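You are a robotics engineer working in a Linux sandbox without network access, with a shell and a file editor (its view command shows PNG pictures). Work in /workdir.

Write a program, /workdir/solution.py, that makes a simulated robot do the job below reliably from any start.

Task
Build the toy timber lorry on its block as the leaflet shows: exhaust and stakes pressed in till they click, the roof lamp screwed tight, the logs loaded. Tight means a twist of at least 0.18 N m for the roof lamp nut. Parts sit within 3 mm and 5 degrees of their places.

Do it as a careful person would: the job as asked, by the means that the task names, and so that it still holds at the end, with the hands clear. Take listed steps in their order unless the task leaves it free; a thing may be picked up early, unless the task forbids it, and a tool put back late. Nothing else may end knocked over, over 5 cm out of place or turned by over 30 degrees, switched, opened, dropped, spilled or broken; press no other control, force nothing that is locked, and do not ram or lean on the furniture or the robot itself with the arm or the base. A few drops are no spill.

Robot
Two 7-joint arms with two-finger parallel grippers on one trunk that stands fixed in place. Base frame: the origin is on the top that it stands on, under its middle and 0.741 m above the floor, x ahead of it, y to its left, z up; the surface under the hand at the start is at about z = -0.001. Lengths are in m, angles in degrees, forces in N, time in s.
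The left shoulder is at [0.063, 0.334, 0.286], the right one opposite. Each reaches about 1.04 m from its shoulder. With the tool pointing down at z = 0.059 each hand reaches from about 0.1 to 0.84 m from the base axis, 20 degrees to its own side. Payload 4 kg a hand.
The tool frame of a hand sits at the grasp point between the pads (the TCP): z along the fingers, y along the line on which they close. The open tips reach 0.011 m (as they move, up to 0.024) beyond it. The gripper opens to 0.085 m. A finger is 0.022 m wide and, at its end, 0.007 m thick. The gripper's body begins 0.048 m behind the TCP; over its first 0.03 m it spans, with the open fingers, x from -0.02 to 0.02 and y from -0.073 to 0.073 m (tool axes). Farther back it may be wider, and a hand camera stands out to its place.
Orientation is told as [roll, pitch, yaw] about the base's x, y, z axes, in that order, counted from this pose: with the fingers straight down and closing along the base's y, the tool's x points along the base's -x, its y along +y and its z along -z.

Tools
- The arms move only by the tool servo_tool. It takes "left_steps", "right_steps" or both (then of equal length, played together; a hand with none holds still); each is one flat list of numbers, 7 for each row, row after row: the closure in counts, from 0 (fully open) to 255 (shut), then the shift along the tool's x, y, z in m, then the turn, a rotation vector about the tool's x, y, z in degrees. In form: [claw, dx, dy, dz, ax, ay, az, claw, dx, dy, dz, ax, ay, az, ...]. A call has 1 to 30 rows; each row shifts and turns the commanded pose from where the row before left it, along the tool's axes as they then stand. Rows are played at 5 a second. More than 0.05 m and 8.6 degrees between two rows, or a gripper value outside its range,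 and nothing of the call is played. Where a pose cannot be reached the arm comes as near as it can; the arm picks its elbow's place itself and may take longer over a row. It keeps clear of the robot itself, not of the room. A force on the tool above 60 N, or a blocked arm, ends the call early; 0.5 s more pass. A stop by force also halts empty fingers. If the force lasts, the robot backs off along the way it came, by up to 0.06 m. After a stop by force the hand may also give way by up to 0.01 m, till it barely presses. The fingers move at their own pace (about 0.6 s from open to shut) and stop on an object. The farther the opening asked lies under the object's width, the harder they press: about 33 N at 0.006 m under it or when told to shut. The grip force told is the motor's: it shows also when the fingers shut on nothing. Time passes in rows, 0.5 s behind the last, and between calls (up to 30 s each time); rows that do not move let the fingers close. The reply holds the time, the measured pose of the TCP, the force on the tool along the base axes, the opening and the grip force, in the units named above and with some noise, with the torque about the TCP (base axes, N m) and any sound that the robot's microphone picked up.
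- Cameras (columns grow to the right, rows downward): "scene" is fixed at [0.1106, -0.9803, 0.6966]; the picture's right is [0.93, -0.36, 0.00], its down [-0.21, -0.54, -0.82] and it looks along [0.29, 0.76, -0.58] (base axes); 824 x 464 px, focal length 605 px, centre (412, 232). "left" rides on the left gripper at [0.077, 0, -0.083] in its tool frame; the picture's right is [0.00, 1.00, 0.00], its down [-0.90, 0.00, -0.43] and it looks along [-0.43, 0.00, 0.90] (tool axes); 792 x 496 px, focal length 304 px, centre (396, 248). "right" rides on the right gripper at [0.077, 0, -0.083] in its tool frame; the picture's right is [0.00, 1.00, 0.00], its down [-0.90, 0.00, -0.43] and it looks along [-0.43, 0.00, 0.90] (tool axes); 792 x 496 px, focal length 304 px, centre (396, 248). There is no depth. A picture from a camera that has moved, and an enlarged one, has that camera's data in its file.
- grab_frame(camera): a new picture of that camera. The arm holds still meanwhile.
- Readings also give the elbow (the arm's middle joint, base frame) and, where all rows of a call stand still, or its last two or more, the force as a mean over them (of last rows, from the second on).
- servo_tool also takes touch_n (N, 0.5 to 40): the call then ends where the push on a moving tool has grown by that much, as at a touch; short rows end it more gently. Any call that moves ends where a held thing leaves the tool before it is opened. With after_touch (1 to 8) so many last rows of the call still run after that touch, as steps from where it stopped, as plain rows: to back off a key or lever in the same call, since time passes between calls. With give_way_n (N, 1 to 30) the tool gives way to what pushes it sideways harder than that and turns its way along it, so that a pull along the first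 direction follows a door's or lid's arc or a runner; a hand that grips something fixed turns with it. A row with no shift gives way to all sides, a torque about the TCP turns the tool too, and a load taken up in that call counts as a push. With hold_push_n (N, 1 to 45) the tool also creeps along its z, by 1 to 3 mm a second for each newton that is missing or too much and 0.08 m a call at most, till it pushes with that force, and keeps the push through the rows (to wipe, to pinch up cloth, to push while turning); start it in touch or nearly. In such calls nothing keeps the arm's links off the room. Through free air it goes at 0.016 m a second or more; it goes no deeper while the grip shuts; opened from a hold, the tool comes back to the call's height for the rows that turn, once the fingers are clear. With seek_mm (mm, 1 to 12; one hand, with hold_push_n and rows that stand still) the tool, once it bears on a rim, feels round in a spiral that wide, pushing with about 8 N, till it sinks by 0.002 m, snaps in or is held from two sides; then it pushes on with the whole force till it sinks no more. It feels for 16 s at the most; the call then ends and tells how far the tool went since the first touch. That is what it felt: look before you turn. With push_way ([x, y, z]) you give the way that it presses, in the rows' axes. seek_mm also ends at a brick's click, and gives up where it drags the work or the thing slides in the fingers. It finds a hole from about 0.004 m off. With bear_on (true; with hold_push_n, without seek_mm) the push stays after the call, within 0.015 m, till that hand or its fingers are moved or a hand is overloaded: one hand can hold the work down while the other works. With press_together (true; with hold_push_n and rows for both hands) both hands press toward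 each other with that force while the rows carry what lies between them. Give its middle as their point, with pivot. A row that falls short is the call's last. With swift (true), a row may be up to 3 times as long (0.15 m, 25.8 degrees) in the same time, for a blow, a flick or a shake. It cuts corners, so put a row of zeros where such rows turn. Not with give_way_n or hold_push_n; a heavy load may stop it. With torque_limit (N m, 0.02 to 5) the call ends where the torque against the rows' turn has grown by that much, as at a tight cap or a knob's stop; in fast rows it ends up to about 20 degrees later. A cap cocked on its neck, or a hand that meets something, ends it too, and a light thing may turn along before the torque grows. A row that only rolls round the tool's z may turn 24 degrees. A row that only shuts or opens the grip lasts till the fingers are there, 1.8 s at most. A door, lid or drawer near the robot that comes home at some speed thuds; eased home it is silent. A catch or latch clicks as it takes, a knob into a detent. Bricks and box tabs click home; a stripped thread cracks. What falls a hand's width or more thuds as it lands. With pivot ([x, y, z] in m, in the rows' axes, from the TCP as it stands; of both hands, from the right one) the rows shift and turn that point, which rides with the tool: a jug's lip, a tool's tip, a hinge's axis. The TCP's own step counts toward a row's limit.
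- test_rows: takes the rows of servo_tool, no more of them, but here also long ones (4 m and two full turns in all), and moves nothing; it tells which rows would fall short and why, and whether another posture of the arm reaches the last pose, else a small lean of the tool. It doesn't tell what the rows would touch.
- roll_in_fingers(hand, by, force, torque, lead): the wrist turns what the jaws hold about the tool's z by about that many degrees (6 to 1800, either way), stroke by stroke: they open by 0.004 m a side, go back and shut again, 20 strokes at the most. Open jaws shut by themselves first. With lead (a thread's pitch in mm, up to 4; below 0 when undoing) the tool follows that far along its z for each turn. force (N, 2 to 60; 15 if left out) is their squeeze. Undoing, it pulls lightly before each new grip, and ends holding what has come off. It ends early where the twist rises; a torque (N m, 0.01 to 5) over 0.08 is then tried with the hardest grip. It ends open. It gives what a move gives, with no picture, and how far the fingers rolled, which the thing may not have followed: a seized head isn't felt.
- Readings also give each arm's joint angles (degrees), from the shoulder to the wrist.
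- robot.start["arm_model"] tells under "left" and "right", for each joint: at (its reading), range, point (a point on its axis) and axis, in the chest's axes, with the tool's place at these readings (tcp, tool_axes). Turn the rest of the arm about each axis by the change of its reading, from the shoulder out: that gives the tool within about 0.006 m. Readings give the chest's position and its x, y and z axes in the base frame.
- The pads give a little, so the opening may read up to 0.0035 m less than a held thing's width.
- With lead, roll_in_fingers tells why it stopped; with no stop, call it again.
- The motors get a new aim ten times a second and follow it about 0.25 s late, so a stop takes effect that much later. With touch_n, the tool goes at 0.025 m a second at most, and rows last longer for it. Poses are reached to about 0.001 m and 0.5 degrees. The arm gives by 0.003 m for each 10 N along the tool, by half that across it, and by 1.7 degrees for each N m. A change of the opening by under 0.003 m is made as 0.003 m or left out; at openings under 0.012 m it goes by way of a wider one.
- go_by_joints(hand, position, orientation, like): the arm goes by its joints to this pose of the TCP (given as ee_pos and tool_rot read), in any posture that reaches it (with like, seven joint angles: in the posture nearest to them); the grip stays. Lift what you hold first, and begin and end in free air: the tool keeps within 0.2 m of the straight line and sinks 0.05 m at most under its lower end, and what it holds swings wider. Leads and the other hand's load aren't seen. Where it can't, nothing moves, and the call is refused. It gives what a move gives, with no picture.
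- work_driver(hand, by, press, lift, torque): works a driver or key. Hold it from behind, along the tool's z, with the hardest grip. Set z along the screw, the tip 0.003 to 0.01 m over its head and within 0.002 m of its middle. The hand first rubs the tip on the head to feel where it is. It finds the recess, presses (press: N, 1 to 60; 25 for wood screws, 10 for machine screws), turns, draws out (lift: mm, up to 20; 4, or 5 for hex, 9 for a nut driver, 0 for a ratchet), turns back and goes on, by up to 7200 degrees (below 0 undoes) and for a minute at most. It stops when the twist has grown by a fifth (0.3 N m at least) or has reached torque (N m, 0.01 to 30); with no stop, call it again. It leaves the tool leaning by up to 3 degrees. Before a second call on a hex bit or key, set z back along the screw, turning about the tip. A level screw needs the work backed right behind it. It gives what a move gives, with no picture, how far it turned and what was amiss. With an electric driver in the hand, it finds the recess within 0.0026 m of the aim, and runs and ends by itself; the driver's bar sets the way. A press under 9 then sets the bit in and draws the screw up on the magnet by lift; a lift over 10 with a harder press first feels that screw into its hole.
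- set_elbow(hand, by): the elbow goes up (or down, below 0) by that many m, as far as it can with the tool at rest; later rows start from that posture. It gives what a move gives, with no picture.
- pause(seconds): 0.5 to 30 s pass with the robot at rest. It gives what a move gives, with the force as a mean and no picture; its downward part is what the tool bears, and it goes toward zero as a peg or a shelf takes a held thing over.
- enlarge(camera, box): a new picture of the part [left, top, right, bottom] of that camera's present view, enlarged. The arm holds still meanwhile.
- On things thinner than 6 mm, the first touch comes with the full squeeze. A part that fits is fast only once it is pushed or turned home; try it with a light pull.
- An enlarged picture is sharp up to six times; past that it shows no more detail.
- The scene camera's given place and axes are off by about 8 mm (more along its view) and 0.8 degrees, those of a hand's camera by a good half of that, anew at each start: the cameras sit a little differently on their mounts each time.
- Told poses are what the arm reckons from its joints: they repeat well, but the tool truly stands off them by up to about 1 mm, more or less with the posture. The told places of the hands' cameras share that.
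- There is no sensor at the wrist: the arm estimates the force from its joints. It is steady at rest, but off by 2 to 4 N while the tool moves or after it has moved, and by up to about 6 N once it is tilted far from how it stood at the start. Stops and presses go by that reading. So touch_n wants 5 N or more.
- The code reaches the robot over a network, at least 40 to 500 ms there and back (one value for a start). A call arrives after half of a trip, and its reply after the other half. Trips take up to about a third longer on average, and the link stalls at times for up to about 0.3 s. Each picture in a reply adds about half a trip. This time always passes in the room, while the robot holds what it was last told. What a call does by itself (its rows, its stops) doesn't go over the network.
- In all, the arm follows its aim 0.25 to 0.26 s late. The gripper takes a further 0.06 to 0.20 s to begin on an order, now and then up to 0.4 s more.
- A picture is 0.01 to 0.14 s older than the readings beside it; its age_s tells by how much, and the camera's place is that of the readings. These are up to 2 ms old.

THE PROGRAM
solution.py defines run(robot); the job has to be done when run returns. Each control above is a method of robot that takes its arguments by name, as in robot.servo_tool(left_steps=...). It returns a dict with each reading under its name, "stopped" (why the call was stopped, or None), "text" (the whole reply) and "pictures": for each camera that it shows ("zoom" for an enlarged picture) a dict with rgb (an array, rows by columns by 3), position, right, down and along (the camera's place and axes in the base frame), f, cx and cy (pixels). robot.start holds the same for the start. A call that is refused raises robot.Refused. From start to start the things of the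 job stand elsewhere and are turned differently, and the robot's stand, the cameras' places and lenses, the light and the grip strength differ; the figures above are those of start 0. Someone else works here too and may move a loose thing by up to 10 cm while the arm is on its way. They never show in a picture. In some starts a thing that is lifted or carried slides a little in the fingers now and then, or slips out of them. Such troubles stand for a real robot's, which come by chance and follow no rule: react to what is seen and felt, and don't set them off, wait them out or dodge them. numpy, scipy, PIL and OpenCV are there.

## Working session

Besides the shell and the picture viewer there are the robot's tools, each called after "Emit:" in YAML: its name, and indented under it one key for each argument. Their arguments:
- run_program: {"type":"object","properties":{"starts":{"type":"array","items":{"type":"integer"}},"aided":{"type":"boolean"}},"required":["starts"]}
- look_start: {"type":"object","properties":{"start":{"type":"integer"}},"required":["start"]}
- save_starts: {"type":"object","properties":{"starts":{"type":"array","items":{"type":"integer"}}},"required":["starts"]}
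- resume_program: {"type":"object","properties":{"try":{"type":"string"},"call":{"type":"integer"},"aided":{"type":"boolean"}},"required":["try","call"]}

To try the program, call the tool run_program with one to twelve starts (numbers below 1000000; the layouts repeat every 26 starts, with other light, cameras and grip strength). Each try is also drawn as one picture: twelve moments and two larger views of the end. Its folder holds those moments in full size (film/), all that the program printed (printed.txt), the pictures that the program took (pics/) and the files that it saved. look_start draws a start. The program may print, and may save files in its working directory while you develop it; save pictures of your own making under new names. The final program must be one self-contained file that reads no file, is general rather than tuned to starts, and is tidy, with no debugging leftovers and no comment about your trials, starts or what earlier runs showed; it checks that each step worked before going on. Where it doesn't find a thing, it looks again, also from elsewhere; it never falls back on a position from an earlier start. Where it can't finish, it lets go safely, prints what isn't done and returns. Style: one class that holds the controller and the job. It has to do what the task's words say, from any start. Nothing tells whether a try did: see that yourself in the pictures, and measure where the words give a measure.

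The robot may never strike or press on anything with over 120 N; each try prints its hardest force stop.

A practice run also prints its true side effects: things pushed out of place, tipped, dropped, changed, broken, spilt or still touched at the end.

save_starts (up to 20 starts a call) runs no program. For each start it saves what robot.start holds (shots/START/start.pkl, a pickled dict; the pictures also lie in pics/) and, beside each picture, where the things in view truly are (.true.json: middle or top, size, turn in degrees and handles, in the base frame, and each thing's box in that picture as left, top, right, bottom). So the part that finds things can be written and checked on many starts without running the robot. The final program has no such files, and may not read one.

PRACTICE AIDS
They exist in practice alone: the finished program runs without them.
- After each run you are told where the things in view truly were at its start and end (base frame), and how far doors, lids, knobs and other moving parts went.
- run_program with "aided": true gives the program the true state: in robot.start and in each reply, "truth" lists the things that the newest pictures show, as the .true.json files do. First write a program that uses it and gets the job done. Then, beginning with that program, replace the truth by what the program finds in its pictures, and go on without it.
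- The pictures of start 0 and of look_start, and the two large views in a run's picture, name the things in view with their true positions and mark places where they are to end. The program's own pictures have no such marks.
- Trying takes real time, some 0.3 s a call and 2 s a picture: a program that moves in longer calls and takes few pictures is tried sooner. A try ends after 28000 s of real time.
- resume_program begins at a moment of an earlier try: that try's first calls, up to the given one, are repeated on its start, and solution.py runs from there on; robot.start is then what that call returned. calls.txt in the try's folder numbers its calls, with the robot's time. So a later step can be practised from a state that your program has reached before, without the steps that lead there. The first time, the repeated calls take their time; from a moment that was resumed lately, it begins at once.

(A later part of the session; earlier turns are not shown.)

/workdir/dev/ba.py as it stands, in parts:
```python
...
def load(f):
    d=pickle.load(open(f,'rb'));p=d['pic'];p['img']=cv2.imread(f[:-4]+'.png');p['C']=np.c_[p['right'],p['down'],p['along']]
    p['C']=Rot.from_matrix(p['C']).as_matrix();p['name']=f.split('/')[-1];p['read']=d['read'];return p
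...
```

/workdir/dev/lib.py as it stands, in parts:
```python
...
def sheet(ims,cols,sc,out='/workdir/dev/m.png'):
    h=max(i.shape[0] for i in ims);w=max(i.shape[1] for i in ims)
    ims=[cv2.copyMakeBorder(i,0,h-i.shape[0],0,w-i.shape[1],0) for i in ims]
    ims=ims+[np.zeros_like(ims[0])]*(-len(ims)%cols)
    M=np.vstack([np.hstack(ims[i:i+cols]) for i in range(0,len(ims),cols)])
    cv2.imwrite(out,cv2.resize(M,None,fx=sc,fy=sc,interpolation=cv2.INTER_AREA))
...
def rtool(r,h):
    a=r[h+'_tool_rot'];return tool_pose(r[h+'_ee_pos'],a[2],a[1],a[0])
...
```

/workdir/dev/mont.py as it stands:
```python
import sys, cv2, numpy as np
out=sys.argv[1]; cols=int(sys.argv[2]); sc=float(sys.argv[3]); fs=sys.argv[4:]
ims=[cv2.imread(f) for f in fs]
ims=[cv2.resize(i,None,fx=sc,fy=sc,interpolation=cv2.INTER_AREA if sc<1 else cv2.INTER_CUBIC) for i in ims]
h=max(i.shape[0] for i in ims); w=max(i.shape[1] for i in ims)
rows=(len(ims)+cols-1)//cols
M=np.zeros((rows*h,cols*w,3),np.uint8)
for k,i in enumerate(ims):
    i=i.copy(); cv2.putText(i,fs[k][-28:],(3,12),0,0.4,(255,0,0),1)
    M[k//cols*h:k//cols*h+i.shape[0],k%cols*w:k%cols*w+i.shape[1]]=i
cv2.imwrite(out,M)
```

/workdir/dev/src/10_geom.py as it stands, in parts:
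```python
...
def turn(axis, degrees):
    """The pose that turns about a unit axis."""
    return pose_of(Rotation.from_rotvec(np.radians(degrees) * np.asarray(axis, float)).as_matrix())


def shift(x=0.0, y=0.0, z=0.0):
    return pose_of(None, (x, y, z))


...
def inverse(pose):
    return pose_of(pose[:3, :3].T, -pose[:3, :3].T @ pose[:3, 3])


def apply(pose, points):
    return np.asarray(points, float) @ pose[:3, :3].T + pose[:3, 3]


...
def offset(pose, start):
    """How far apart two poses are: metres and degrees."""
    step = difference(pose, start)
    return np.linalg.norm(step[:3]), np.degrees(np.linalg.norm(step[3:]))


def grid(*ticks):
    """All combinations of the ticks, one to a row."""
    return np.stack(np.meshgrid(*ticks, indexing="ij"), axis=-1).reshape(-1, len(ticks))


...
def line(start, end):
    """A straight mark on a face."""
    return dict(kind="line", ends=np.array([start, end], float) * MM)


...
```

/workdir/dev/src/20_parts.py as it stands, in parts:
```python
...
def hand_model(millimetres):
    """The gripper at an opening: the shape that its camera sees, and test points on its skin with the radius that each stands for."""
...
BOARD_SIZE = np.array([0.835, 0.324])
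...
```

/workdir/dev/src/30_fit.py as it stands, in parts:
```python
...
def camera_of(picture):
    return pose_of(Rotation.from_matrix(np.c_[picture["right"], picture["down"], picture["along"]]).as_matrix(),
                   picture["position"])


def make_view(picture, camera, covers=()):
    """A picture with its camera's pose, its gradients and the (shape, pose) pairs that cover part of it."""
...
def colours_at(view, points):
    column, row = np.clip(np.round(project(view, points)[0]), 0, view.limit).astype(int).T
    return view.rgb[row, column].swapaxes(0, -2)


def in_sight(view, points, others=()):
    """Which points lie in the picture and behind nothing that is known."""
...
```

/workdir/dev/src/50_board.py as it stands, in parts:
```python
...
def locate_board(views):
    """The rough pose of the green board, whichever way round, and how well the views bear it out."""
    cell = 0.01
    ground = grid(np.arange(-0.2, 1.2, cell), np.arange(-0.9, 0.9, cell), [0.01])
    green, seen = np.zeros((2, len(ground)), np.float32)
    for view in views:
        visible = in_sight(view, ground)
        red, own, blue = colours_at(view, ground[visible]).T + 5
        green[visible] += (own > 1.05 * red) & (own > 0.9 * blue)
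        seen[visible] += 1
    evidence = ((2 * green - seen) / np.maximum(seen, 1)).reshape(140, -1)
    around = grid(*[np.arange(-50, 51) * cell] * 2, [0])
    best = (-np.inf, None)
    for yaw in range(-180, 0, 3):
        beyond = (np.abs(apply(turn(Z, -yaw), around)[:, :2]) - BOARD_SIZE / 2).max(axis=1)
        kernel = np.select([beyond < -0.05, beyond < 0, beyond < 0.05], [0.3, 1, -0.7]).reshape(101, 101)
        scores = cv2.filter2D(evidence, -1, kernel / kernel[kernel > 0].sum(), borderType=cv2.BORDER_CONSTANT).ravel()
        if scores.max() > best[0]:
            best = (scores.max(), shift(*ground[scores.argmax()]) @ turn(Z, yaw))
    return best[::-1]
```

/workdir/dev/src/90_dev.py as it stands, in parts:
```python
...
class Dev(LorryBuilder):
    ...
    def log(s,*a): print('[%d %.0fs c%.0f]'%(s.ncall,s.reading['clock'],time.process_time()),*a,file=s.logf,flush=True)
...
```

Emit:
run_program:
  starts: [0,1,2,3,4,5,6,7,8,9,10,11]
  aided: true

```text
start 0: the program crashed; ended at 60 s after 29 calls; force stops 0; side effects: none; picture: runs/011_start0/film.png
truly, at the start (base frame, m): building block middle [0.346, -0.104, 0.029], turned 91.0 degrees; lorry underframe middle [0.488, -0.075, 0.059], turned -82.0 degrees; lorry wheel set middle [0.607, 0.366, 0.022], turned 43.0 degrees; lorry wheel set middle [0.18, 0.099, 0.028], turned -56.0 degrees; lorry wheel set middle [0.403, 0.329, 0.028], turned -8.0 degrees; lorry deck middle [0.197, -0.305, 0.01], turned 88.0 degrees; lorry bonnet middle [0.142, 0.196, 0.013], turned -77.0 degrees; lorry cab middle [0.308, 0.321, 0.036], turned -63.0 degrees; toy log middle [0.398, -0.34, 0.017], turned -82.0 degrees; toy log middle [0.56, -0.275, 0.017], turned 78.0 degrees; toy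 log middle [0.407, -0.486, 0.017], turned -83.0 degrees; roof lamp nut middle [0.375, 0.144, 0.021], turned -66.0 degrees; yellow log stake middle [0.316, -0.286, 0.036], turned -82.0 degrees; yellow log stake middle [0.322, -0.329, 0.036], turned -82.0 degrees; yellow log stake middle [0.328, -0.373, 0.036], turned -82.0 degrees; yellow log stake middle [0.334, -0.416, 0.036], turned -82.0 degrees
truly, at the end (base frame, m): building block middle [0.346, -0.104, 0.029], turned 91.0 degrees; lorry underframe middle [0.488, -0.075, 0.059], turned -82.0 degrees; lorry wheel set middle [0.607, 0.366, 0.022], turned 43.0 degrees; lorry wheel set middle [0.18, 0.099, 0.028], turned -56.0 degrees; lorry wheel set middle [0.403, 0.329, 0.028], turned -8.0 degrees; lorry deck middle [0.197, -0.305, 0.01], turned 88.0 degrees; lorry bonnet middle [0.142, 0.196, 0.013], turned -77.0 degrees; lorry cab middle [0.308, 0.321, 0.036], turned -63.0 degrees; toy log middle [0.398, -0.34, 0.017], turned -82.0 degrees; toy log middle [0.56, -0.275, 0.017], turned 78.0 degrees; toy log middle [0.407, -0.486, 0.017], turned -83.0 degrees; roof lamp nut middle [0.375, 0.144, 0.021], turned -66.0 degrees; yellow log stake middle [0.316, -0.286, 0.036], turned -82.0 degrees; yellow log stake middle [0.322, -0.329, 0.036], turned -82.0 degrees; yellow log stake middle [0.328, -0.373, 0.036], turned -82.0 degrees; yellow log stake middle [0.334, -0.416, 0.036], turned -82.0 degrees
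Traceback (most recent call last):
  File "solution.py", line 853, in run
    b=Dev(robot);b.wake();views=b.survey()
                                ~~~~~~~~^^
  File "solution.py", line 827, in survey
    views.append(self.look_at(aims[-1], 0.5))
                 ~~~~~~~~~~~~^^^^^^^^^^^^^^^
  File "solution.py", line 797, in look_at
    hand, tool = self.viewpoint(target, span, **wishes)
                 ~~~~~~~~~~~~~~^^^^^^^^^^^^^^^^^^^^^^^^
  File "solution.py", line 794, in viewpoint
    raise Trouble("no place to look from")
<run_path>.Trouble: no place to look from

start 1: the program crashed; ended at 33 s after 14 calls; force stops 0; side effects: none; picture: runs/011_start1/film.png
truly, at the start (base frame, m): building block middle [0.375, -0.015, 0.022], turned 92.0 degrees; lorry underframe middle [0.507, 0.066, 0.052], turned -101.0 degrees; lorry wheel set middle [0.167, 0.107, 0.016], turned 38.0 degrees; lorry wheel set middle [0.185, 0.208, 0.016], turned -96.0 degrees; lorry wheel set middle [0.386, 0.308, 0.026], turned -6.0 degrees; lorry deck middle [0.256, 0.028, 0.013], turned -97.0 degrees; lorry bonnet middle [0.616, 0.347, 0.007], turned -111.0 degrees; lorry cab middle [0.358, 0.448, 0.028], turned 76.0 degrees; toy log middle [0.361, -0.369, 0.011], turned 33.0 degrees; toy log middle [0.157, -0.138, 0.001], turned 70.0 degrees; toy log middle [0.48, -0.309, 0.011], turned 113.0 degrees; roof lamp nut middle [0.478, 0.268, 0.015], turned -139.0 degrees; yellow log stake middle [0.262, -0.159, 0.03], turned -97.0 degrees; yellow log stake middle [0.257, -0.203, 0.03], turned -97.0 degrees; yellow log stake middle [0.252, -0.247, 0.03], turned -97.0 degrees; yellow log stake middle [0.247, -0.29, 0.03], turned -97.0 degrees
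truly, at the end (base frame, m): building block middle [0.375, -0.015, 0.022], turned 92.0 degrees; lorry underframe middle [0.507, 0.066, 0.052], turned -101.0 degrees; lorry wheel set middle [0.167, 0.107, 0.016], turned 38.0 degrees; lorry wheel set middle [0.185, 0.208, 0.016], turned -96.0 degrees; lorry wheel set middle [0.386, 0.308, 0.026], turned -6.0 degrees; lorry deck middle [0.256, 0.028, 0.013], turned -97.0 degrees; lorry bonnet middle [0.616, 0.347, 0.007], turned -111.0 degrees; lorry cab middle [0.358, 0.448, 0.028], turned 76.0 degrees; toy log middle [0.361, -0.369, 0.011], turned 33.0 degrees; toy log middle [0.157, -0.138, 0.001], turned 70.0 degrees; toy log middle [0.48, -0.309, 0.011], turned 113.0 degrees; roof lamp nut middle [0.478, 0.268, 0.015], turned -139.0 degrees; yellow log stake middle [0.262, -0.159, 0.03], turned -97.0 degrees; yellow log stake middle [0.257, -0.203, 0.03], turned -97.0 degrees; yellow log stake middle [0.252, -0.247, 0.03], turned -97.0 degrees; exhaust stack middle [0.533, 0.298, 0.043], turned -97.0 degrees
Traceback (most recent call last):
  File "solution.py", line 853, in run
    b=Dev(robot);b.wake();views=b.survey()
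                                ~~~~~~~~^^
  File "solution.py", line 827, in survey
    views.append(self.look_at(aims[-1], 0.5))
                 ~~~~~~~~~~~~^^^^^^^^^^^^^^^
  File "solution.py", line 798, in look_at
    self.travel(hand, tool)
    ~~~~~~~~~~~^^^^^^^^^^^^
  File "solution.py", line 705, in travel
    self.fly(hand, goal)
    ~~~~~~~~^^^^^^^^^^^^
  File "solution.py", line 718, in fly
    raise Trouble("the arm does not get there")
<run_path>.Trouble: the arm does not get there

start 2: the program ran to its end; ended at 94 s after 36 calls; force stops 0; side effects: none; picture: runs/011_start2/film.png
truly, at the start (base frame, m): building block middle [0.329, -0.007, 0.023], turned -92.0 degrees; lorry underframe middle [0.434, -0.012, 0.053], turned 82.0 degrees; lorry wheel set middle [0.371, 0.177, 0.027], turned -50.0 degrees; lorry wheel set middle [0.412, 0.382, 0.027], turned -86.0 degrees; lorry wheel set middle [0.208, 0.341, 0.027], turned -174.0 degrees; lorry deck middle [0.222, -0.004, 0.014], turned -92.0 degrees; lorry bonnet middle [0.161, 0.169, 0.013], turned 12.0 degrees; lorry cab middle [0.476, 0.216, 0.031], turned -73.0 degrees; toy log middle [0.379, -0.381, 0.012], turned -33.0 degrees; toy log middle [0.122, -0.049, 0.002], turned 52.0 degrees; toy log middle [0.499, -0.291, 0.012], turned -130.0 degrees; roof lamp nut middle [0.267, 0.382, 0.016], turned -30.0 degrees; yellow log stake middle [0.244, -0.189, 0.031], turned -92.0 degrees; yellow log stake middle [0.243, -0.233, 0.031], turned -92.0 degrees; yellow log stake middle [0.242, -0.277, 0.031], turned -92.0 degrees; yellow log stake middle [0.24, -0.321, 0.031], turned -92.0 degrees
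truly, at the end (base frame, m): building block middle [0.329, -0.007, 0.023], turned -92.0 degrees; lorry underframe middle [0.434, -0.012, 0.053], turned 82.0 degrees; lorry wheel set middle [0.371, 0.177, 0.027], turned -50.0 degrees; lorry wheel set middle [0.412, 0.382, 0.027], turned -86.0 degrees; lorry wheel set middle [0.208, 0.341, 0.027], turned -174.0 degrees; lorry deck middle [0.222, -0.004, 0.014], turned -92.0 degrees; lorry bonnet middle [0.161, 0.169, 0.013], turned 12.0 degrees; lorry cab middle [0.476, 0.216, 0.031], turned -73.0 degrees; toy log middle [0.379, -0.381, 0.012], turned -33.0 degrees; toy log middle [0.122, -0.049, 0.002], turned 52.0 degrees; toy log middle [0.499, -0.291, 0.012], turned -130.0 degrees; roof lamp nut middle [0.267, 0.382, 0.016], turned -30.0 degrees; yellow log stake middle [0.244, -0.189, 0.031], turned -92.0 degrees; yellow log stake middle [0.243, -0.233, 0.031], turned -92.0 degrees; yellow log stake middle [0.242, -0.277, 0.031], turned -92.0 degrees; yellow log stake middle [0.24, -0.321, 0.031], turned -92.0 degrees

start 3: the program crashed; ended at 25 s after 13 calls; force stops 0; side effects: none; picture: runs/011_start3/film.png
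truly, at the start (base frame, m): building block middle [0.355, 0.157, 0.024], turned -101.0 degrees; lorry underframe middle [0.473, 0.135, 0.054], turned -101.0 degrees; lorry wheel set middle [0.402, 0.336, 0.027], turned 97.0 degrees; lorry wheel set middle [0.443, 0.447, 0.027], turned 178.0 degrees; lorry wheel set middle [0.624, 0.415, 0.017], turned -37.0 degrees; lorry deck middle [0.25, 0.178, 0.015], turned -101.0 degrees; lorry bonnet middle [0.23, 0.413, 0.014], turned -2.0 degrees; lorry cab middle [0.537, 0.507, 0.031], turned -28.0 degrees; toy log middle [0.466, -0.105, 0.012], turned 78.0 degrees; toy log middle [0.348, -0.036, 0.012], turned -119.0 degrees; toy log middle [0.159, -0.16, 0.012], turned -72.0 degrees; roof lamp nut middle [0.321, 0.478, 0.016], turned -135.0 degrees; yellow log stake middle [0.241, -0.009, 0.031], turned -101.0 degrees; yellow log stake middle [0.233, -0.052, 0.031], turned -101.0 degrees; yellow log stake middle [0.225, -0.096, 0.031], turned -101.0 degrees; yellow log stake middle [0.217, -0.139, 0.031], turned -101.0 degrees
truly, at the end (base frame, m): building block middle [0.355, 0.157, 0.024], turned -101.0 degrees; lorry underframe middle [0.473, 0.135, 0.054], turned -101.0 degrees; lorry wheel set middle [0.402, 0.336, 0.027], turned 97.0 degrees; lorry wheel set middle [0.443, 0.447, 0.027], turned 178.0 degrees; lorry wheel set middle [0.624, 0.415, 0.017], turned -37.0 degrees; lorry deck middle [0.25, 0.178, 0.015], turned -101.0 degrees; lorry bonnet middle [0.23, 0.413, 0.014], turned -2.0 degrees; lorry cab middle [0.537, 0.507, 0.031], turned -28.0 degrees; toy log middle [0.466, -0.105, 0.012], turned 78.0 degrees; toy log middle [0.348, -0.036, 0.012], turned -119.0 degrees; toy log middle [0.159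, -0.16, 0.012], turned -72.0 degrees; roof lamp nut middle [0.321, 0.478, 0.016], turned -135.0 degrees; yellow log stake middle [0.241, -0.009, 0.031], turned -101.0 degrees; yellow log stake middle [0.233, -0.052, 0.031], turned -101.0 degrees; yellow log stake middle [0.225, -0.096, 0.031], turned -101.0 degrees; yellow log stake middle [0.217, -0.139, 0.031], turned -101.0 degrees
Traceback (most recent call last):
  File "solution.py", line 853, in run
    b=Dev(robot);b.wake();views=b.survey()
                                ~~~~~~~~^^
  File "solution.py", line 827, in survey
    views.append(self.look_at(aims[-1], 0.5))
                 ~~~~~~~~~~~~^^^^^^^^^^^^^^^
  File "solution.py", line 798, in look_at
    self.travel(hand, tool)
    ~~~~~~~~~~~^^^^^^^^^^^^
  File "solution.py", line 705, in travel
    self.fly(hand, goal)
    ~~~~~~~~^^^^^^^^^^^^
  File "solution.py", line 718, in fly
    raise Trouble("the arm does not get there")
<run_path>.Trouble: the arm does not get there

start 4: the program crashed; ended at 117 s after 53 calls; force stops 0; side effects: none; picture: runs/011_start4/film.png
truly, at the start (base frame, m): building block middle [0.351, -0.181, 0.024], turned -75.0 degrees; lorry underframe middle [0.467, -0.151, 0.054], turned -75.0 degrees; lorry wheel set middle [0.15, -0.094, 0.023], turned -80.0 degrees; lorry wheel set middle [0.164, 0.043, 0.023], turned -73.0 degrees; lorry wheel set middle [0.261, 0.233, 0.023], turned 81.0 degrees; lorry deck middle [0.193, -0.281, 0.013], turned -100.0 degrees; lorry bonnet middle [0.38, 0.196, 0.019], turned -139.0 degrees; lorry cab middle [0.125, 0.212, 0.028], turned -79.0 degrees; toy log middle [0.368, -0.588, 0.013], turned -111.0 degrees; toy log middle [0.242, -0.481,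 0.003], turned 90.0 degrees; toy log middle [0.475, -0.51, 0.013], turned -13.0 degrees; roof lamp nut middle [0.424, 0.031, 0.017], turned -162.0 degrees; yellow log stake middle [0.321, -0.381, 0.032], turned -75.0 degrees; yellow log stake middle [0.332, -0.423, 0.032], turned -75.0 degrees; yellow log stake middle [0.343, -0.466, 0.032], turned -75.0 degrees; yellow log stake middle [0.355, -0.508, 0.032], turned -75.0 degrees
truly, at the end (base frame, m): building block middle [0.351, -0.181, 0.024], turned -75.0 degrees; lorry underframe middle [0.467, -0.151, 0.054], turned -75.0 degrees; lorry wheel set middle [0.15, -0.094, 0.023], turned -80.0 degrees; lorry wheel set middle [0.164, 0.043, 0.023], turned -73.0 degrees; lorry wheel set middle [0.261, 0.233, 0.023], turned 81.0 degrees; lorry deck middle [0.193, -0.281, 0.013], turned -100.0 degrees; lorry bonnet middle [0.38, 0.196, 0.019], turned -139.0 degrees; lorry cab middle [0.125, 0.212, 0.028], turned -79.0 degrees; toy log middle [0.368, -0.588, 0.013], turned -111.0 degrees; toy log middle [0.242, -0.481, 0.003], turned 90.0 degrees; toy log middle [0.475, -0.51, 0.013], turned -13.0 degrees; roof lamp nut middle [0.424, 0.031, 0.017], turned -162.0 degrees; yellow log stake middle [0.321, -0.381, 0.032], turned -75.0 degrees; yellow log stake middle [0.332, -0.423, 0.032], turned -75.0 degrees; yellow log stake middle [0.343, -0.466, 0.032], turned -75.0 degrees; yellow log stake middle [0.355, -0.508, 0.032], turned -75.0 degrees
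Traceback (most recent call last):
  File "solution.py", line 853, in run
    b=Dev(robot);b.wake();views=b.survey()
                                ~~~~~~~~^^
  File "solution.py", line 827, in survey
    views.append(self.look_at(aims[-1], 0.5))
                 ~~~~~~~~~~~~^^^^^^^^^^^^^^^
  File "solution.py", line 797, in look_at
    hand, tool = self.viewpoint(target, span, **wishes)
                 ~~~~~~~~~~~~~~^^^^^^^^^^^^^^^^^^^^^^^^
  File "solution.py", line 794, in viewpoint
    raise Trouble("no place to look from")
<run_path>.Trouble: no place to look from

start 5: the program ran to its end; ended at 91 s after 36 calls; force stops 0; side effects: none; picture: runs/011_start5/film.png
truly, at the start (base frame, m): building block middle [0.313, 0.008, 0.029], turned -90.0 degrees; lorry underframe middle [0.454, 0.102, 0.059], turned 102.0 degrees; lorry wheel set middle [0.064, 0.228, 0.023], turned 144.0 degrees; lorry wheel set middle [0.35, 0.196, 0.033], turned 153.0 degrees; lorry wheel set middle [0.2, 0.434, 0.028], turned 154.0 degrees; lorry deck middle [0.146, -0.12, 0.017], turned 91.0 degrees; lorry bonnet middle [0.352, 0.394, 0.024], turned 124.0 degrees; lorry cab middle [0.599, 0.277, 0.027], turned 151.0 degrees; toy log middle [0.167, -0.371, 0.018], turned 91.0 degrees; toy log middle [0.346, -0.37, 0.018], turned 57.0 degrees; toy log middle [0.467, -0.22, 0.018], turned 74.0 degrees; roof lamp nut middle [0.286, 0.44, 0.017], turned 23.0 degrees; yellow log stake middle [0.232, -0.177, 0.037], turned -90.0 degrees; yellow log stake middle [0.232, -0.221, 0.037], turned -90.0 degrees; yellow log stake middle [0.232, -0.265, 0.037], turned -90.0 degrees; yellow log stake middle [0.232, -0.309, 0.037], turned -90.0 degrees
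truly, at the end (base frame, m): building block middle [0.313, 0.008, 0.029], turned -90.0 degrees; lorry underframe middle [0.454, 0.102, 0.059], turned 102.0 degrees; lorry wheel set middle [0.064, 0.228, 0.023], turned 144.0 degrees; lorry wheel set middle [0.35, 0.196, 0.033], turned 153.0 degrees; lorry wheel set middle [0.2, 0.434, 0.028], turned 154.0 degrees; lorry deck middle [0.146, -0.12, 0.017], turned 91.0 degrees; lorry bonnet middle [0.352, 0.394, 0.024], turned 124.0 degrees; lorry cab middle [0.599, 0.277, 0.027], turned 151.0 degrees; toy log middle [0.167, -0.371, 0.018], turned 91.0 degrees; toy log middle [0.346, -0.37, 0.018], turned 57.0 degrees; toy log middle [0.467, -0.22, 0.018], turned 74.0 degrees; roof lamp nut middle [0.286, 0.44, 0.017], turned 23.0 degrees; yellow log stake middle [0.232, -0.177, 0.037], turned -90.0 degrees; yellow log stake middle [0.232, -0.221, 0.037], turned -90.0 degrees; yellow log stake middle [0.232, -0.265, 0.037], turned -90.0 degrees; yellow log stake middle [0.232, -0.309, 0.037], turned -90.0 degrees

start 6: the program ran to its end; ended at 91 s after 36 calls; force stops 0; side effects: none; picture: runs/011_start6/film.png
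truly, at the start (base frame, m): building block middle [0.28, -0.163, 0.025], turned -73.0 degrees; lorry underframe middle [0.394, -0.127, 0.055], turned -73.0 degrees; lorry wheel set middle [0.216, 0.102, 0.028], turned -70.0 degrees; lorry wheel set middle [0.038, 0.186, 0.023], turned -101.0 degrees; lorry deck middle [0.15, -0.266, 0.015], turned 100.0 degrees; lorry bonnet middle [0.31, 0.04, 0.019], turned -7.0 degrees; lorry cab middle [0.434, 0.165, 0.022], turned 114.0 degrees; toy log middle [0.371, -0.532, 0.013], turned -10.0 degrees; toy log middle [0.254, -0.571, 0.013], turned -90.0 degrees; toy log middle [0.482, -0.377, 0.014], turned 97.0 degrees; roof lamp nut middle [0.382, 0.192, 0.01], turned -84.0 degrees; yellow log stake middle [0.258, -0.364, 0.032], turned -73.0 degrees; yellow log stake middle [0.272, -0.406, 0.032], turned -73.0 degrees; yellow log stake middle [0.285, -0.448, 0.032], turned -73.0 degrees; yellow log stake middle [0.298, -0.49, 0.032], turned -73.0 degrees; exhaust stack middle [0.321, 0.164, 0.045], turned -73.0 degrees
truly, at the end (base frame, m): building block middle [0.28, -0.163, 0.025], turned -73.0 degrees; lorry underframe middle [0.394, -0.127, 0.055], turned -73.0 degrees; lorry wheel set middle [0.182, 0.184, 0.028], turned 151.0 degrees; lorry wheel set middle [0.216, 0.102, 0.028], turned -70.0 degrees; lorry wheel set middle [0.038, 0.186, 0.023], turned -101.0 degrees; lorry deck middle [0.15, -0.266, 0.015], turned 100.0 degrees; lorry bonnet middle [0.31, 0.04, 0.019], turned -7.0 degrees; lorry cab middle [0.434, 0.165, 0.022], turned 114.0 degrees; toy log middle [0.371, -0.532, 0.013], turned -10.0 degrees; toy log middle [0.254, -0.571, 0.013], turned -90.0 degrees; toy log middle [0.482, -0.377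, 0.014], turned 97.0 degrees; roof lamp nut middle [0.382, 0.192, 0.01], turned -84.0 degrees; yellow log stake middle [0.258, -0.364, 0.032], turned -73.0 degrees; yellow log stake middle [0.272, -0.406, 0.032], turned -73.0 degrees; yellow log stake middle [0.285, -0.448, 0.032], turned -73.0 degrees; yellow log stake middle [0.298, -0.49, 0.032], turned -73.0 degrees

start 7: the program ran to its end; ended at 85 s after 37 calls; force stops 0; side effects: none; picture: runs/011_start7/film.png
truly, at the start (base frame, m): building block middle [0.539, -0.094, 0.023], turned 166.0 degrees; lorry underframe middle [0.517, 0.011, 0.053], turned -10.0 degrees; lorry wheel set middle [0.163, -0.23, 0.022], turned -32.0 degrees; lorry wheel set middle [0.139, 0.061, 0.027], turned 10.0 degrees; lorry wheel set middle [0.072, -0.173, 0.022], turned -37.0 degrees; lorry deck middle [0.461, -0.295, 0.01], turned 3.0 degrees; lorry bonnet middle [0.253, -0.004, 0.018], turned -112.0 degrees; lorry cab middle [0.168, -0.047, 0.031], turned 99.0 degrees; toy log middle [0.731, -0.386, 0.002], turned -144.0 degrees; toy log middle [0.865, -0.129, 0.012], turned -51.0 degrees; toy log middle [0.753, -0.12, 0.012], turned 78.0 degrees; yellow log stake middle [0.663, -0.219, 0.031], turned -10.0 degrees; yellow log stake middle [0.707, -0.227, 0.031], turned -10.0 degrees; yellow log stake middle [0.75, -0.235, 0.031], turned -10.0 degrees; yellow log stake middle [0.793, -0.243, 0.031], turned -10.0 degrees; exhaust stack middle [0.225, 0.082, 0.044], turned -10.0 degrees
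truly, at the end (base frame, m): building block middle [0.539, -0.094, 0.023], turned 166.0 degrees; lorry underframe middle [0.517, 0.011, 0.053], turned -10.0 degrees; lorry wheel set middle [0.163, -0.23, 0.022], turned -32.0 degrees; lorry wheel set middle [0.139, 0.061, 0.027], turned 10.0 degrees; lorry wheel set middle [0.072, -0.173, 0.022], turned -37.0 degrees; lorry deck middle [0.461, -0.295, 0.01], turned 3.0 degrees; lorry bonnet middle [0.253, -0.004, 0.018], turned -112.0 degrees; lorry cab middle [0.168, -0.047, 0.031], turned 99.0 degrees; toy log middle [0.731, -0.386, 0.002], turned -144.0 degrees; toy log middle [0.865, -0.129, 0.012], turned -51.0 degrees; toy log middle [0.753, -0.12, 0.012], turned 78.0 degrees; yellow log stake middle [0.663, -0.219, 0.031], turned -10.0 degrees; yellow log stake middle [0.707, -0.227, 0.031], turned -10.0 degrees; yellow log stake middle [0.75, -0.235, 0.031], turned -10.0 degrees; yellow log stake middle [0.793, -0.243, 0.031], turned -10.0 degrees; exhaust stack middle [0.225, 0.082, 0.044], turned -10.0 degrees

start 8: the program ran to its end; ended at 88 s after 36 calls; force stops 0; side effects: none; picture: runs/011_start8/film.png
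truly, at the start (base frame, m): building block middle [0.358, 0.108, 0.026], turned -100.0 degrees; lorry underframe middle [0.477, 0.12, 0.056], turned -98.0 degrees; lorry wheel set middle [0.298, 0.586, 0.024], turned 14.0 degrees; lorry wheel set middle [0.313, 0.374, 0.029], turned -23.0 degrees; lorry wheel set middle [0.442, 0.345, 0.029], turned 175.0 degrees; lorry deck middle [0.199, 0.124, 0.016], turned -67.0 degrees; lorry bonnet middle [0.613, 0.462, 0.015], turned 25.0 degrees; lorry cab middle [0.505, 0.488, 0.033], turned 126.0 degrees; toy log middle [0.258, -0.226, 0.014], turned -8.0 degrees; toy log middle [0.372, -0.117, 0.014], turned -98.0 degrees; toy log middle [0.47, -0.204, 0.014], turned 56.0 degrees; roof lamp nut middle [0.389, 0.397, 0.018], turned 106.0 degrees; yellow log stake middle [0.253, -0.035, 0.033], turned -98.0 degrees; yellow log stake middle [0.247, -0.078, 0.033], turned -98.0 degrees; yellow log stake middle [0.241, -0.122, 0.033], turned -98.0 degrees; yellow log stake middle [0.235, -0.166, 0.033], turned -98.0 degrees
truly, at the end (base frame, m): building block middle [0.358, 0.108, 0.026], turned -100.0 degrees; lorry underframe middle [0.477, 0.12, 0.056], turned -98.0 degrees; lorry wheel set middle [0.298, 0.586, 0.024], turned 14.0 degrees; lorry wheel set middle [0.313, 0.374, 0.029], turned -23.0 degrees; lorry wheel set middle [0.442, 0.345, 0.029], turned 175.0 degrees; lorry deck middle [0.199, 0.124, 0.016], turned -67.0 degrees; lorry bonnet middle [0.613, 0.462, 0.015], turned 25.0 degrees; lorry cab middle [0.505, 0.488, 0.033], turned 126.0 degrees; toy log middle [0.258, -0.226, 0.014], turned -8.0 degrees; toy log middle [0.372, -0.117, 0.014], turned -98.0 degrees; toy log middle [0.47, -0.204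, 0.014], turned 56.0 degrees; roof lamp nut middle [0.389, 0.397, 0.018], turned 106.0 degrees; yellow log stake middle [0.253, -0.035, 0.033], turned -98.0 degrees; yellow log stake middle [0.247, -0.078, 0.033], turned -98.0 degrees; yellow log stake middle [0.241, -0.122, 0.033], turned -98.0 degrees; yellow log stake middle [0.235, -0.166, 0.033], turned -98.0 degrees

start 9: the program crashed; ended at 25 s after 13 calls; force stops 0; side effects: none; picture: runs/011_start9/film.png
truly, at the start (base frame, m): building block middle [0.349, 0.085, 0.022], turned -100.0 degrees; lorry underframe middle [0.444, 0.001, 0.052], turned -104.0 degrees; lorry wheel set middle [0.485, 0.152, 0.026], turned 84.0 degrees; lorry wheel set middle [0.662, 0.384, 0.016], turned -132.0 degrees; lorry wheel set middle [0.236, 0.451, 0.021], turned 82.0 degrees; lorry deck middle [0.171, 0.063, 0.009], turned -101.0 degrees; lorry bonnet middle [0.461, 0.444, 0.017], turned -68.0 degrees; lorry cab middle [0.44, 0.328, 0.03], turned -39.0 degrees; toy log middle [0.106, -0.129, 0.001], turned 70.0 degrees; toy log middle [0.372, -0.208, 0.011], turned -106.0 degrees; roof lamp nut middle [0.482, 0.241, 0.015], turned -7.0 degrees; yellow log stake middle [0.237, -0.082, 0.03], turned -100.0 degrees; yellow log stake middle [0.229, -0.125, 0.03], turned -100.0 degrees; yellow log stake middle [0.221, -0.169, 0.03], turned -100.0 degrees; yellow log stake middle [0.213, -0.212, 0.03], turned -100.0 degrees; exhaust stack middle [0.538, 0.356, 0.043], turned -100.0 degrees
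truly, at the end (base frame, m): building block middle [0.349, 0.085, 0.022], turned -100.0 degrees; lorry underframe middle [0.444, 0.001, 0.052], turned -104.0 degrees; lorry wheel set middle [0.485, 0.152, 0.026], turned 84.0 degrees; lorry wheel set middle [0.662, 0.384, 0.016], turned -132.0 degrees; lorry wheel set middle [0.236, 0.451, 0.021], turned 82.0 degrees; lorry deck middle [0.171, 0.063, 0.009], turned -101.0 degrees; lorry bonnet middle [0.461, 0.444, 0.017], turned -68.0 degrees; lorry cab middle [0.44, 0.328, 0.03], turned -39.0 degrees; toy log middle [0.106, -0.129, 0.001], turned 70.0 degrees; toy log middle [0.252, -0.305, 0.011], turned 57.0 degrees; toy log middle [0.372, -0.208, 0.011], turned -106.0 degrees; roof lamp nut middle [0.482, 0.241, 0.015], turned -7.0 degrees; yellow log stake middle [0.237, -0.082, 0.03], turned -100.0 degrees; yellow log stake middle [0.229, -0.125, 0.03], turned -100.0 degrees; yellow log stake middle [0.221, -0.169, 0.03], turned -100.0 degrees; yellow log stake middle [0.213, -0.212, 0.03], turned -100.0 degrees
Traceback (most recent call last):
  File "solution.py", line 853, in run
    b=Dev(robot);b.wake();views=b.survey()
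                                ~~~~~~~~^^
  File "solution.py", line 827, in survey
    views.append(self.look_at(aims[-1], 0.5))
                 ~~~~~~~~~~~~^^^^^^^^^^^^^^^
  File "solution.py", line 798, in look_at
    self.travel(hand, tool)
    ~~~~~~~~~~~^^^^^^^^^^^^
  File "solution.py", line 705, in travel
    self.fly(hand, goal)
    ~~~~~~~~^^^^^^^^^^^^
  File "solution.py", line 718, in fly
    raise Trouble("the arm does not get there")
<run_path>.Trouble: the arm does not get there

start 10: the program ran to its end; ended at 98 s after 37 calls; force stops 0; side effects: none; picture: runs/011_start10/film.png
truly, at the start (base frame, m): building block middle [0.325, -0.176, 0.029], turned -83.0 degrees; lorry underframe middle [0.474, -0.103, 0.059], turned 98.0 degrees; lorry wheel set middle [0.247, 0.031, 0.033], turned -111.0 degrees; lorry wheel set middle [0.032, 0.07, 0.023], turned -132.0 degrees; lorry wheel set middle [0.293, 0.246, 0.027], turned -32.0 degrees; lorry deck middle [0.218, -0.189, 0.02], turned -83.0 degrees; lorry bonnet middle [0.135, -0.109, 0.019], turned 51.0 degrees; lorry cab middle [0.561, 0.145, 0.027], turned -3.0 degrees; toy log middle [0.484, -0.496, 0.018], turned -13.0 degrees; toy log middle [0.37, -0.552, 0.018], turned 160.0 degrees; roof lamp nut middle [0.501, 0.235, 0.012], turned 0.0 degrees; yellow log stake middle [0.268, -0.369, 0.037], turned -83.0 degrees; yellow log stake middle [0.273, -0.413, 0.037], turned -83.0 degrees; yellow log stake middle [0.279, -0.456, 0.037], turned -83.0 degrees; yellow log stake middle [0.284, -0.5, 0.037], turned -83.0 degrees; exhaust stack middle [0.423, 0.139, 0.05], turned -83.0 degrees
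truly, at the end (base frame, m): building block middle [0.325, -0.176, 0.029], turned -83.0 degrees; lorry underframe middle [0.474, -0.103, 0.059], turned 98.0 degrees; lorry wheel set middle [0.247, 0.031, 0.033], turned -111.0 degrees; lorry wheel set middle [0.032, 0.07, 0.023], turned -132.0 degrees; lorry wheel set middle [0.293, 0.246, 0.027], turned -32.0 degrees; lorry deck middle [0.218, -0.189, 0.02], turned -83.0 degrees; lorry bonnet middle [0.135, -0.109, 0.019], turned 51.0 degrees; lorry cab middle [0.561, 0.145, 0.027], turned -3.0 degrees; toy log middle [0.484, -0.496, 0.018], turned -13.0 degrees; toy log middle [0.138, -0.463, 0.008], turned 147.0 degrees; toy log middle [0.37, -0.552, 0.018], turned 160.0 degrees; roof lamp nut middle [0.501, 0.235, 0.012], turned 0.0 degrees; yellow log stake middle [0.268, -0.369, 0.037], turned -83.0 degrees; yellow log stake middle [0.273, -0.413, 0.037], turned -83.0 degrees; yellow log stake middle [0.279, -0.456, 0.037], turned -83.0 degrees; yellow log stake middle [0.284, -0.5, 0.037], turned -83.0 degrees

start 11: the program ran to its end; ended at 93 s after 35 calls; force stops 0; side effects: none; picture: runs/011_start11/film.png
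truly, at the start (base frame, m): building block middle [0.344, -0.025, 0.028], turned -83.0 degrees; lorry underframe middle [0.454, -0.103, 0.058], turned 96.0 degrees; lorry wheel set middle [0.228, 0.394, 0.027], turned 128.0 degrees; lorry wheel set middle [0.083, 0.165, 0.022], turned 152.0 degrees; lorry deck middle [0.209, -0.08, 0.019], turned 99.0 degrees; lorry bonnet middle [0.433, 0.143, 0.023], turned 36.0 degrees; lorry cab middle [0.323, 0.189, 0.036], turned -40.0 degrees; toy log middle [0.31, -0.416, 0.017], turned -21.0 degrees; toy log middle [0.172, -0.35, 0.007], turned 95.0 degrees; toy log middle [0.48, -0.316, 0.018], turned 118.0 degrees; yellow log stake middle [0.277, -0.227, 0.036], turned -82.0 degrees; yellow log stake middle [0.283, -0.27, 0.036], turned -82.0 degrees; yellow log stake middle [0.289, -0.314, 0.036], turned -82.0 degrees; yellow log stake middle [0.295, -0.357, 0.036], turned -82.0 degrees; exhaust stack middle [0.426, 0.283, 0.049], turned -82.0 degrees; timber lorry leaflet middle [0.648, -0.002, 0.131], turned -85.0 degrees
truly, at the end (base frame, m): building block middle [0.344, -0.025, 0.028], turned -83.0 degrees; lorry underframe middle [0.454, -0.103, 0.058], turned 96.0 degrees; lorry wheel set middle [0.226, 0.143, 0.031], turned -82.0 degrees; lorry wheel set middle [0.228, 0.394, 0.027], turned 128.0 degrees; lorry wheel set middle [0.083, 0.165, 0.022], turned 152.0 degrees; lorry deck middle [0.209, -0.08, 0.019], turned 99.0 degrees; lorry bonnet middle [0.433, 0.143, 0.023], turned 36.0 degrees; lorry cab middle [0.323, 0.189, 0.036], turned -40.0 degrees; toy log middle [0.31, -0.416, 0.017], turned -21.0 degrees; toy log middle [0.172, -0.35, 0.007], turned 95.0 degrees; toy log middle [0.48, -0.316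, 0.018], turned 118.0 degrees; roof lamp nut middle [0.354, 0.342, 0.021], turned -59.0 degrees; yellow log stake middle [0.277, -0.227, 0.036], turned -82.0 degrees; yellow log stake middle [0.283, -0.27, 0.036], turned -82.0 degrees; yellow log stake middle [0.289, -0.314, 0.036], turned -82.0 degrees; yellow log stake middle [0.295, -0.357, 0.036], turned -82.0 degrees
```

```bash
cd /workdir; for s in 0 1 3 4 9; do echo == $s; grep -v pads runs/011_start$s/log.txt | cut -c1-260 | tail -n 7; done; grep -h pads runs/011_start*/log.txt | awk '{print $(NF-1)}' | cut -c1-4 | tr '\n' ' '; tail -n 4 runs/011_start3/calls.txt | cut -c1-300
```

```text
== 0
[11 23s c1] board [-0.07 -0.59  0.01] [  0.   0. -21.] 0.17570093
[15 33s c1] board [-0.07 -0.59  0.01] [  0.   0. -21.] 0.1459233
[18 38s c2] board [-0.07 -0.59  0.01] [  0.   0. -21.] 0.1459233
[21 42s c2] board [ 1.19 -0.89  0.01] [  0.   0. -81.] 0.08542002
[26 54s c2] board [ 0.16 -0.9   0.01] [  0.   0. -90.] 0.03819999
[29 60s c2] board [ 1.19 -0.9   0.01] [  -0.   -0. -120.] 0.012172344
== 1
[12 31s c1] board [-0.06 -0.36  0.01] [  0.   0. -42.] 0.18558232
[12 31s c1] fly by joints True (np.float64(0.6984363141931227), np.float64(150.19016913041935))
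[13 33s c1] go_by_joints refused
== 3
[11 23s c1] board [ 0.04 -0.44  0.01] [  0.   0. -42.] 0.19998708
[11 23s c1] fly by joints True (np.float64(0.7955263326221778), np.float64(105.1758493102728))
[12 24s c1] go_by_joints refused
== 4
[28 54s c2] board [ 0.37 -0.19  0.01] [  0.   0. -75.] 0.123024136
[32 64s c3] board [-0.12  0.83  0.01] [  -0.   -0. -132.] 0.09521349
[38 81s c3] board [1.19 0.82 0.01] [  -0.   -0. -117.] 0.08894339
[42 94s c3] board [ 0.37 -0.19  0.01] [  0.   0. -75.] 0.032283284
[46 103s c4] board [1.13 0.89 0.01] [  0.   0. -12.] 0.017309051
[50 111s c4] board [-0.13  0.82  0.01] [  -0.   -0. -132.] 0.01033525
[53 117s c4] board [1.19 0.89 0.01] [  0.   0. -48.] -0.01995995
== 9
[11 24s c1] board [-0.08 -0.35  0.01] [  0.   0. -54.] 0.20378841
[11 24s c1] fly by joints True (np.float64(0.7053363032730782), np.float64(149.87738235448336))
[12 25s c1] go_by_joints refused
0.90 0.97 0.96 0.95 0.90 0.97 0.88 0.93 0.94 0.92 0.87 0.98 0.97 0.98 0.94 0.92 0.95 0.95 0.90 0.95 0.90 0.91 0.83 0.92 9 21.7 s servo_tool
10 22.9 s pause
11 23.1 s enlarge
12 24.5 s servo_tool
```

```bash
cd /workdir/dev; cat > t11.py <<'EOF'
from lib import *
ims=[]
for s in(0,1,3,4,9,2):
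    d=pickle.load(open(f'../shots/{s}/start.pkl','rb'))
    for n in('scene','left'):
        im=cv2.GaussianBlur(d['pictures'][n]['rgb'],(0,0),1).astype(float)+5
        g=np.log(im[...,1]/im[...,0]);b=np.log(im[...,1]/im[...,2])
        o=d['pictures'][n]['rgb'][:,:,::-1].copy();m=(g>.05)&(b>-.1);o[m]=(o[m]*.5+[127,0,127]).astype(np.uint8);ims.append(o)
sheet(ims,4,.4)
EOF
python t11.py
```

```text
(no output)
```

View /workdir/dev/m.png

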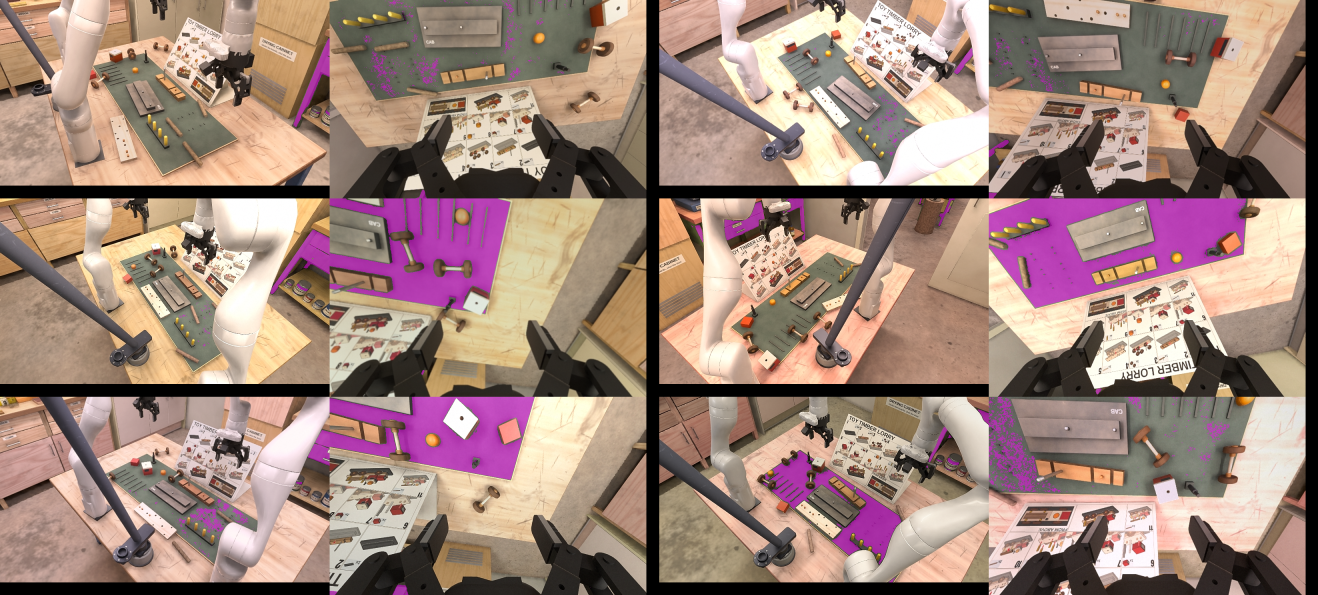

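```bash
cd /workdir/dev; cat >> lib.py <<'EOF'
import json
NAMES={'building block':'block','lorry underframe':'underframe','lorry wheel set':'wheel set','lorry deck':'deck','lorry bonnet':'bonnet','lorry cab':'cab','roof lamp nut':'nut','exhaust stack':'exhaust','yellow log stake':'stake','toy log':'log'}
def shot_truth(s):
    seen={}
    for f in sorted(glob.glob(f'/workdir/shots/{s}/pics/*.true.json')):
        for t in json.load(open(f))['things']: seen[(t['name'],tuple(t['centre']))]=t
    return list(seen.values())
def true_board(T):
    st=[t for t in T if 'stake' in t['name']];ex=[t for t in T if 'exhaust' in t['name']]
    if len(st)==4: R=turn(Z,st[0]['yaw']);return shift(*np.mean([t['centre'] for t in st],0))@R@shift(-.251,.095,-.027)
    return shift(*ex[0]['centre'])@turn(Z,ex[0]['yaw'])@shift(.3,-.122,-.040)
EOF
cat > t11.py <<'EOF'
from lib import *
im=np.full((600,1500,3),255,np.uint8)
for s in range(28):
    d=pickle.load(open(f'../shots/{s}/start.pkl','rb'));B=true_board(shot_truth(s))
    for n,p in d['pictures'].items():
        v=make_view(p,camera_of(p))
        if n!='scene': v.covers=[(hand_model(85),v.camera@inverse(inverse(rtool(d,n))@camera_of(p)))]
        g=grid(np.arange(-.55,.55,.02),np.arange(-.28,.2,.02),[0]);P=apply(B,g);ok=in_sight(v,P);c=colours_at(v,P)+3
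        ins=(np.abs(g[:,:2])<BOARD_SIZE/2-.02).all(1);out=(np.abs(g[:,:2])>BOARD_SIZE/2+.02).any(1)
        cs=[]
        for m,col in((ins&ok,(0,150,0)),(out&ok,(0,0,255))):
            if m.sum()<40: continue
            l=np.log(c[m]);q=l[np.argsort(l[:,1]-l[:,0])];q=np.median(q[int(.6*len(q)):int(.8*len(q))] if col[1] else l,0)
            cv2.circle(im,(int(400+600*(q[1]-q[0])),int(400-600*(q[1]-q[2]))),3,col,-1)
            cv2.circle(im,(int(1000+500*(2*q[1]-q[0]-q[2])),int(550-300*(q[1]-4))),3,col,-1)
for t in np.arange(-.6,.7,.1):
    cv2.line(im,(int(400+600*t),0),(int(400+600*t),600),(200,200,200) if abs(t)>.01 else (0,0,0));cv2.line(im,(0,int(400-600*t)),(760,int(400-600*t)),(200,200,200) if abs(t)>.01 else (0,0,0))
for t in np.arange(-.4,.9,.1): cv2.line(im,(int(1000+500*t),0),(int(1000+500*t),600),(200,200,200) if abs(t)>.01 else (0,0,0))
cv2.imwrite('m.png',cv2.resize(im,None,fx=.7,fy=.7,interpolation=cv2.INTER_AREA))
EOF
python t11.py
```

```text
(no output)
```

View /workdir/dev/m.png

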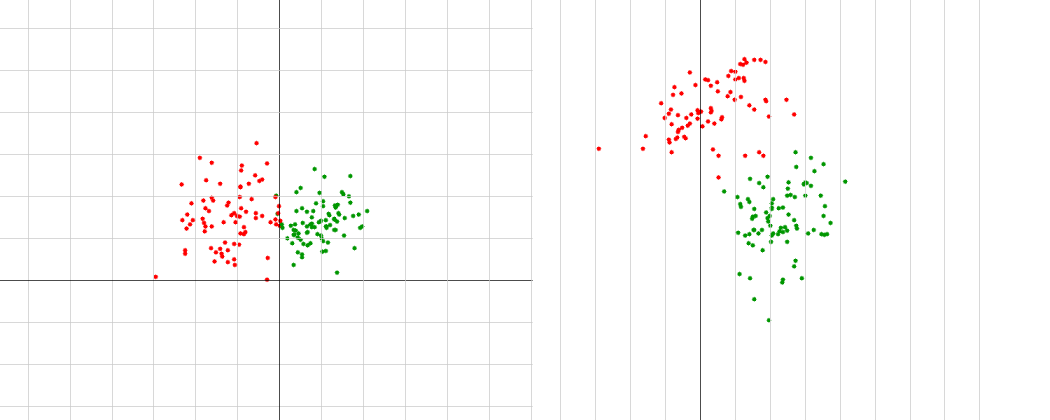

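```bash
cd /workdir/dev; python - <<'EOF'
p='/workdir/dev/src/50_board.py';s=open(p).read()
s=s.replace('''        red, own, blue = colours_at(view, ground[visible]).T + 5
        green[visible] += (own > 1.05 * red) & (own > 0.9 * blue)
        seen[visible] += 1
    evidence = ((2 * green - seen) / np.maximum(seen, 1)).reshape(140, -1)''','''        dark_green = np.log(colours_at(view, ground[visible]) + 3) @ (-1, 1.15, -0.3) + 0.725
        green[visible] += np.clip(dark_green / 0.08, -1, 1)
        seen[visible] += 1
    evidence = (green / np.maximum(seen, 1)).reshape(140, -1)''')
s=s.replace("[0.3, 1, -0.7]","[0.25, 1, -1]")
s=s.replace("        if scores.max() > best[0]:","        scores[ground[:, 0] < 0.15] = -1\n        if scores.max() > best[0]:")
open(p,'w').write(s)
EOF
cat > t11.py <<'EOF'
from lib import *
for s in range(28):
    d=pickle.load(open(f'../shots/{s}/start.pkl','rb'));B=true_board(shot_truth(s));V=[]
    for n,p in d['pictures'].items():
        v=make_view(p,camera_of(p));V.append(v)
        if n!='scene': v.covers=[(hand_model(85),rtool(d,n))]
    T,sc=locate_board(V);print(s,'%.0f/%.0f(%.2f)'%(np.linalg.norm(T[:2,3]-B[:2,3])*1e3,offset(T,B)[1],sc),end='  ')
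EOF
python t11.py
```

```text
0 20/1(1.09)  1 13/1(0.76)  2 13/1(0.87)  3 11/1(0.83)  4 6/0(1.05)  5 4/0(1.20)  6 6/1(0.79)  7 7/1(1.05)  8 6/1(0.99)  9 18/2(0.92)  10 11/1(0.93)  11 5/1(0.90)  12 10/0(1.27)  13 6/1(1.13)  14 17/2(0.93)  15 21/0(1.14)  16 8/0(1.16)  17 8/1(1.10)  18 46/1(0.83)  19 5/2(0.93)  20 1/2(1.18)  21 15/0(0.98)  22 8/0(0.86)  23 53/2(0.65)  24 30/1(0.97)  25 7/0(1.07)  26 4/1(1.36)  27 10/1(1.08)  
```

```bash
cd /workdir; python dev/mont.py dev/m.png 6 0.38 runs/011_start{5,6,10,11}/v00[0-5].png
```

```text
(no output)
```

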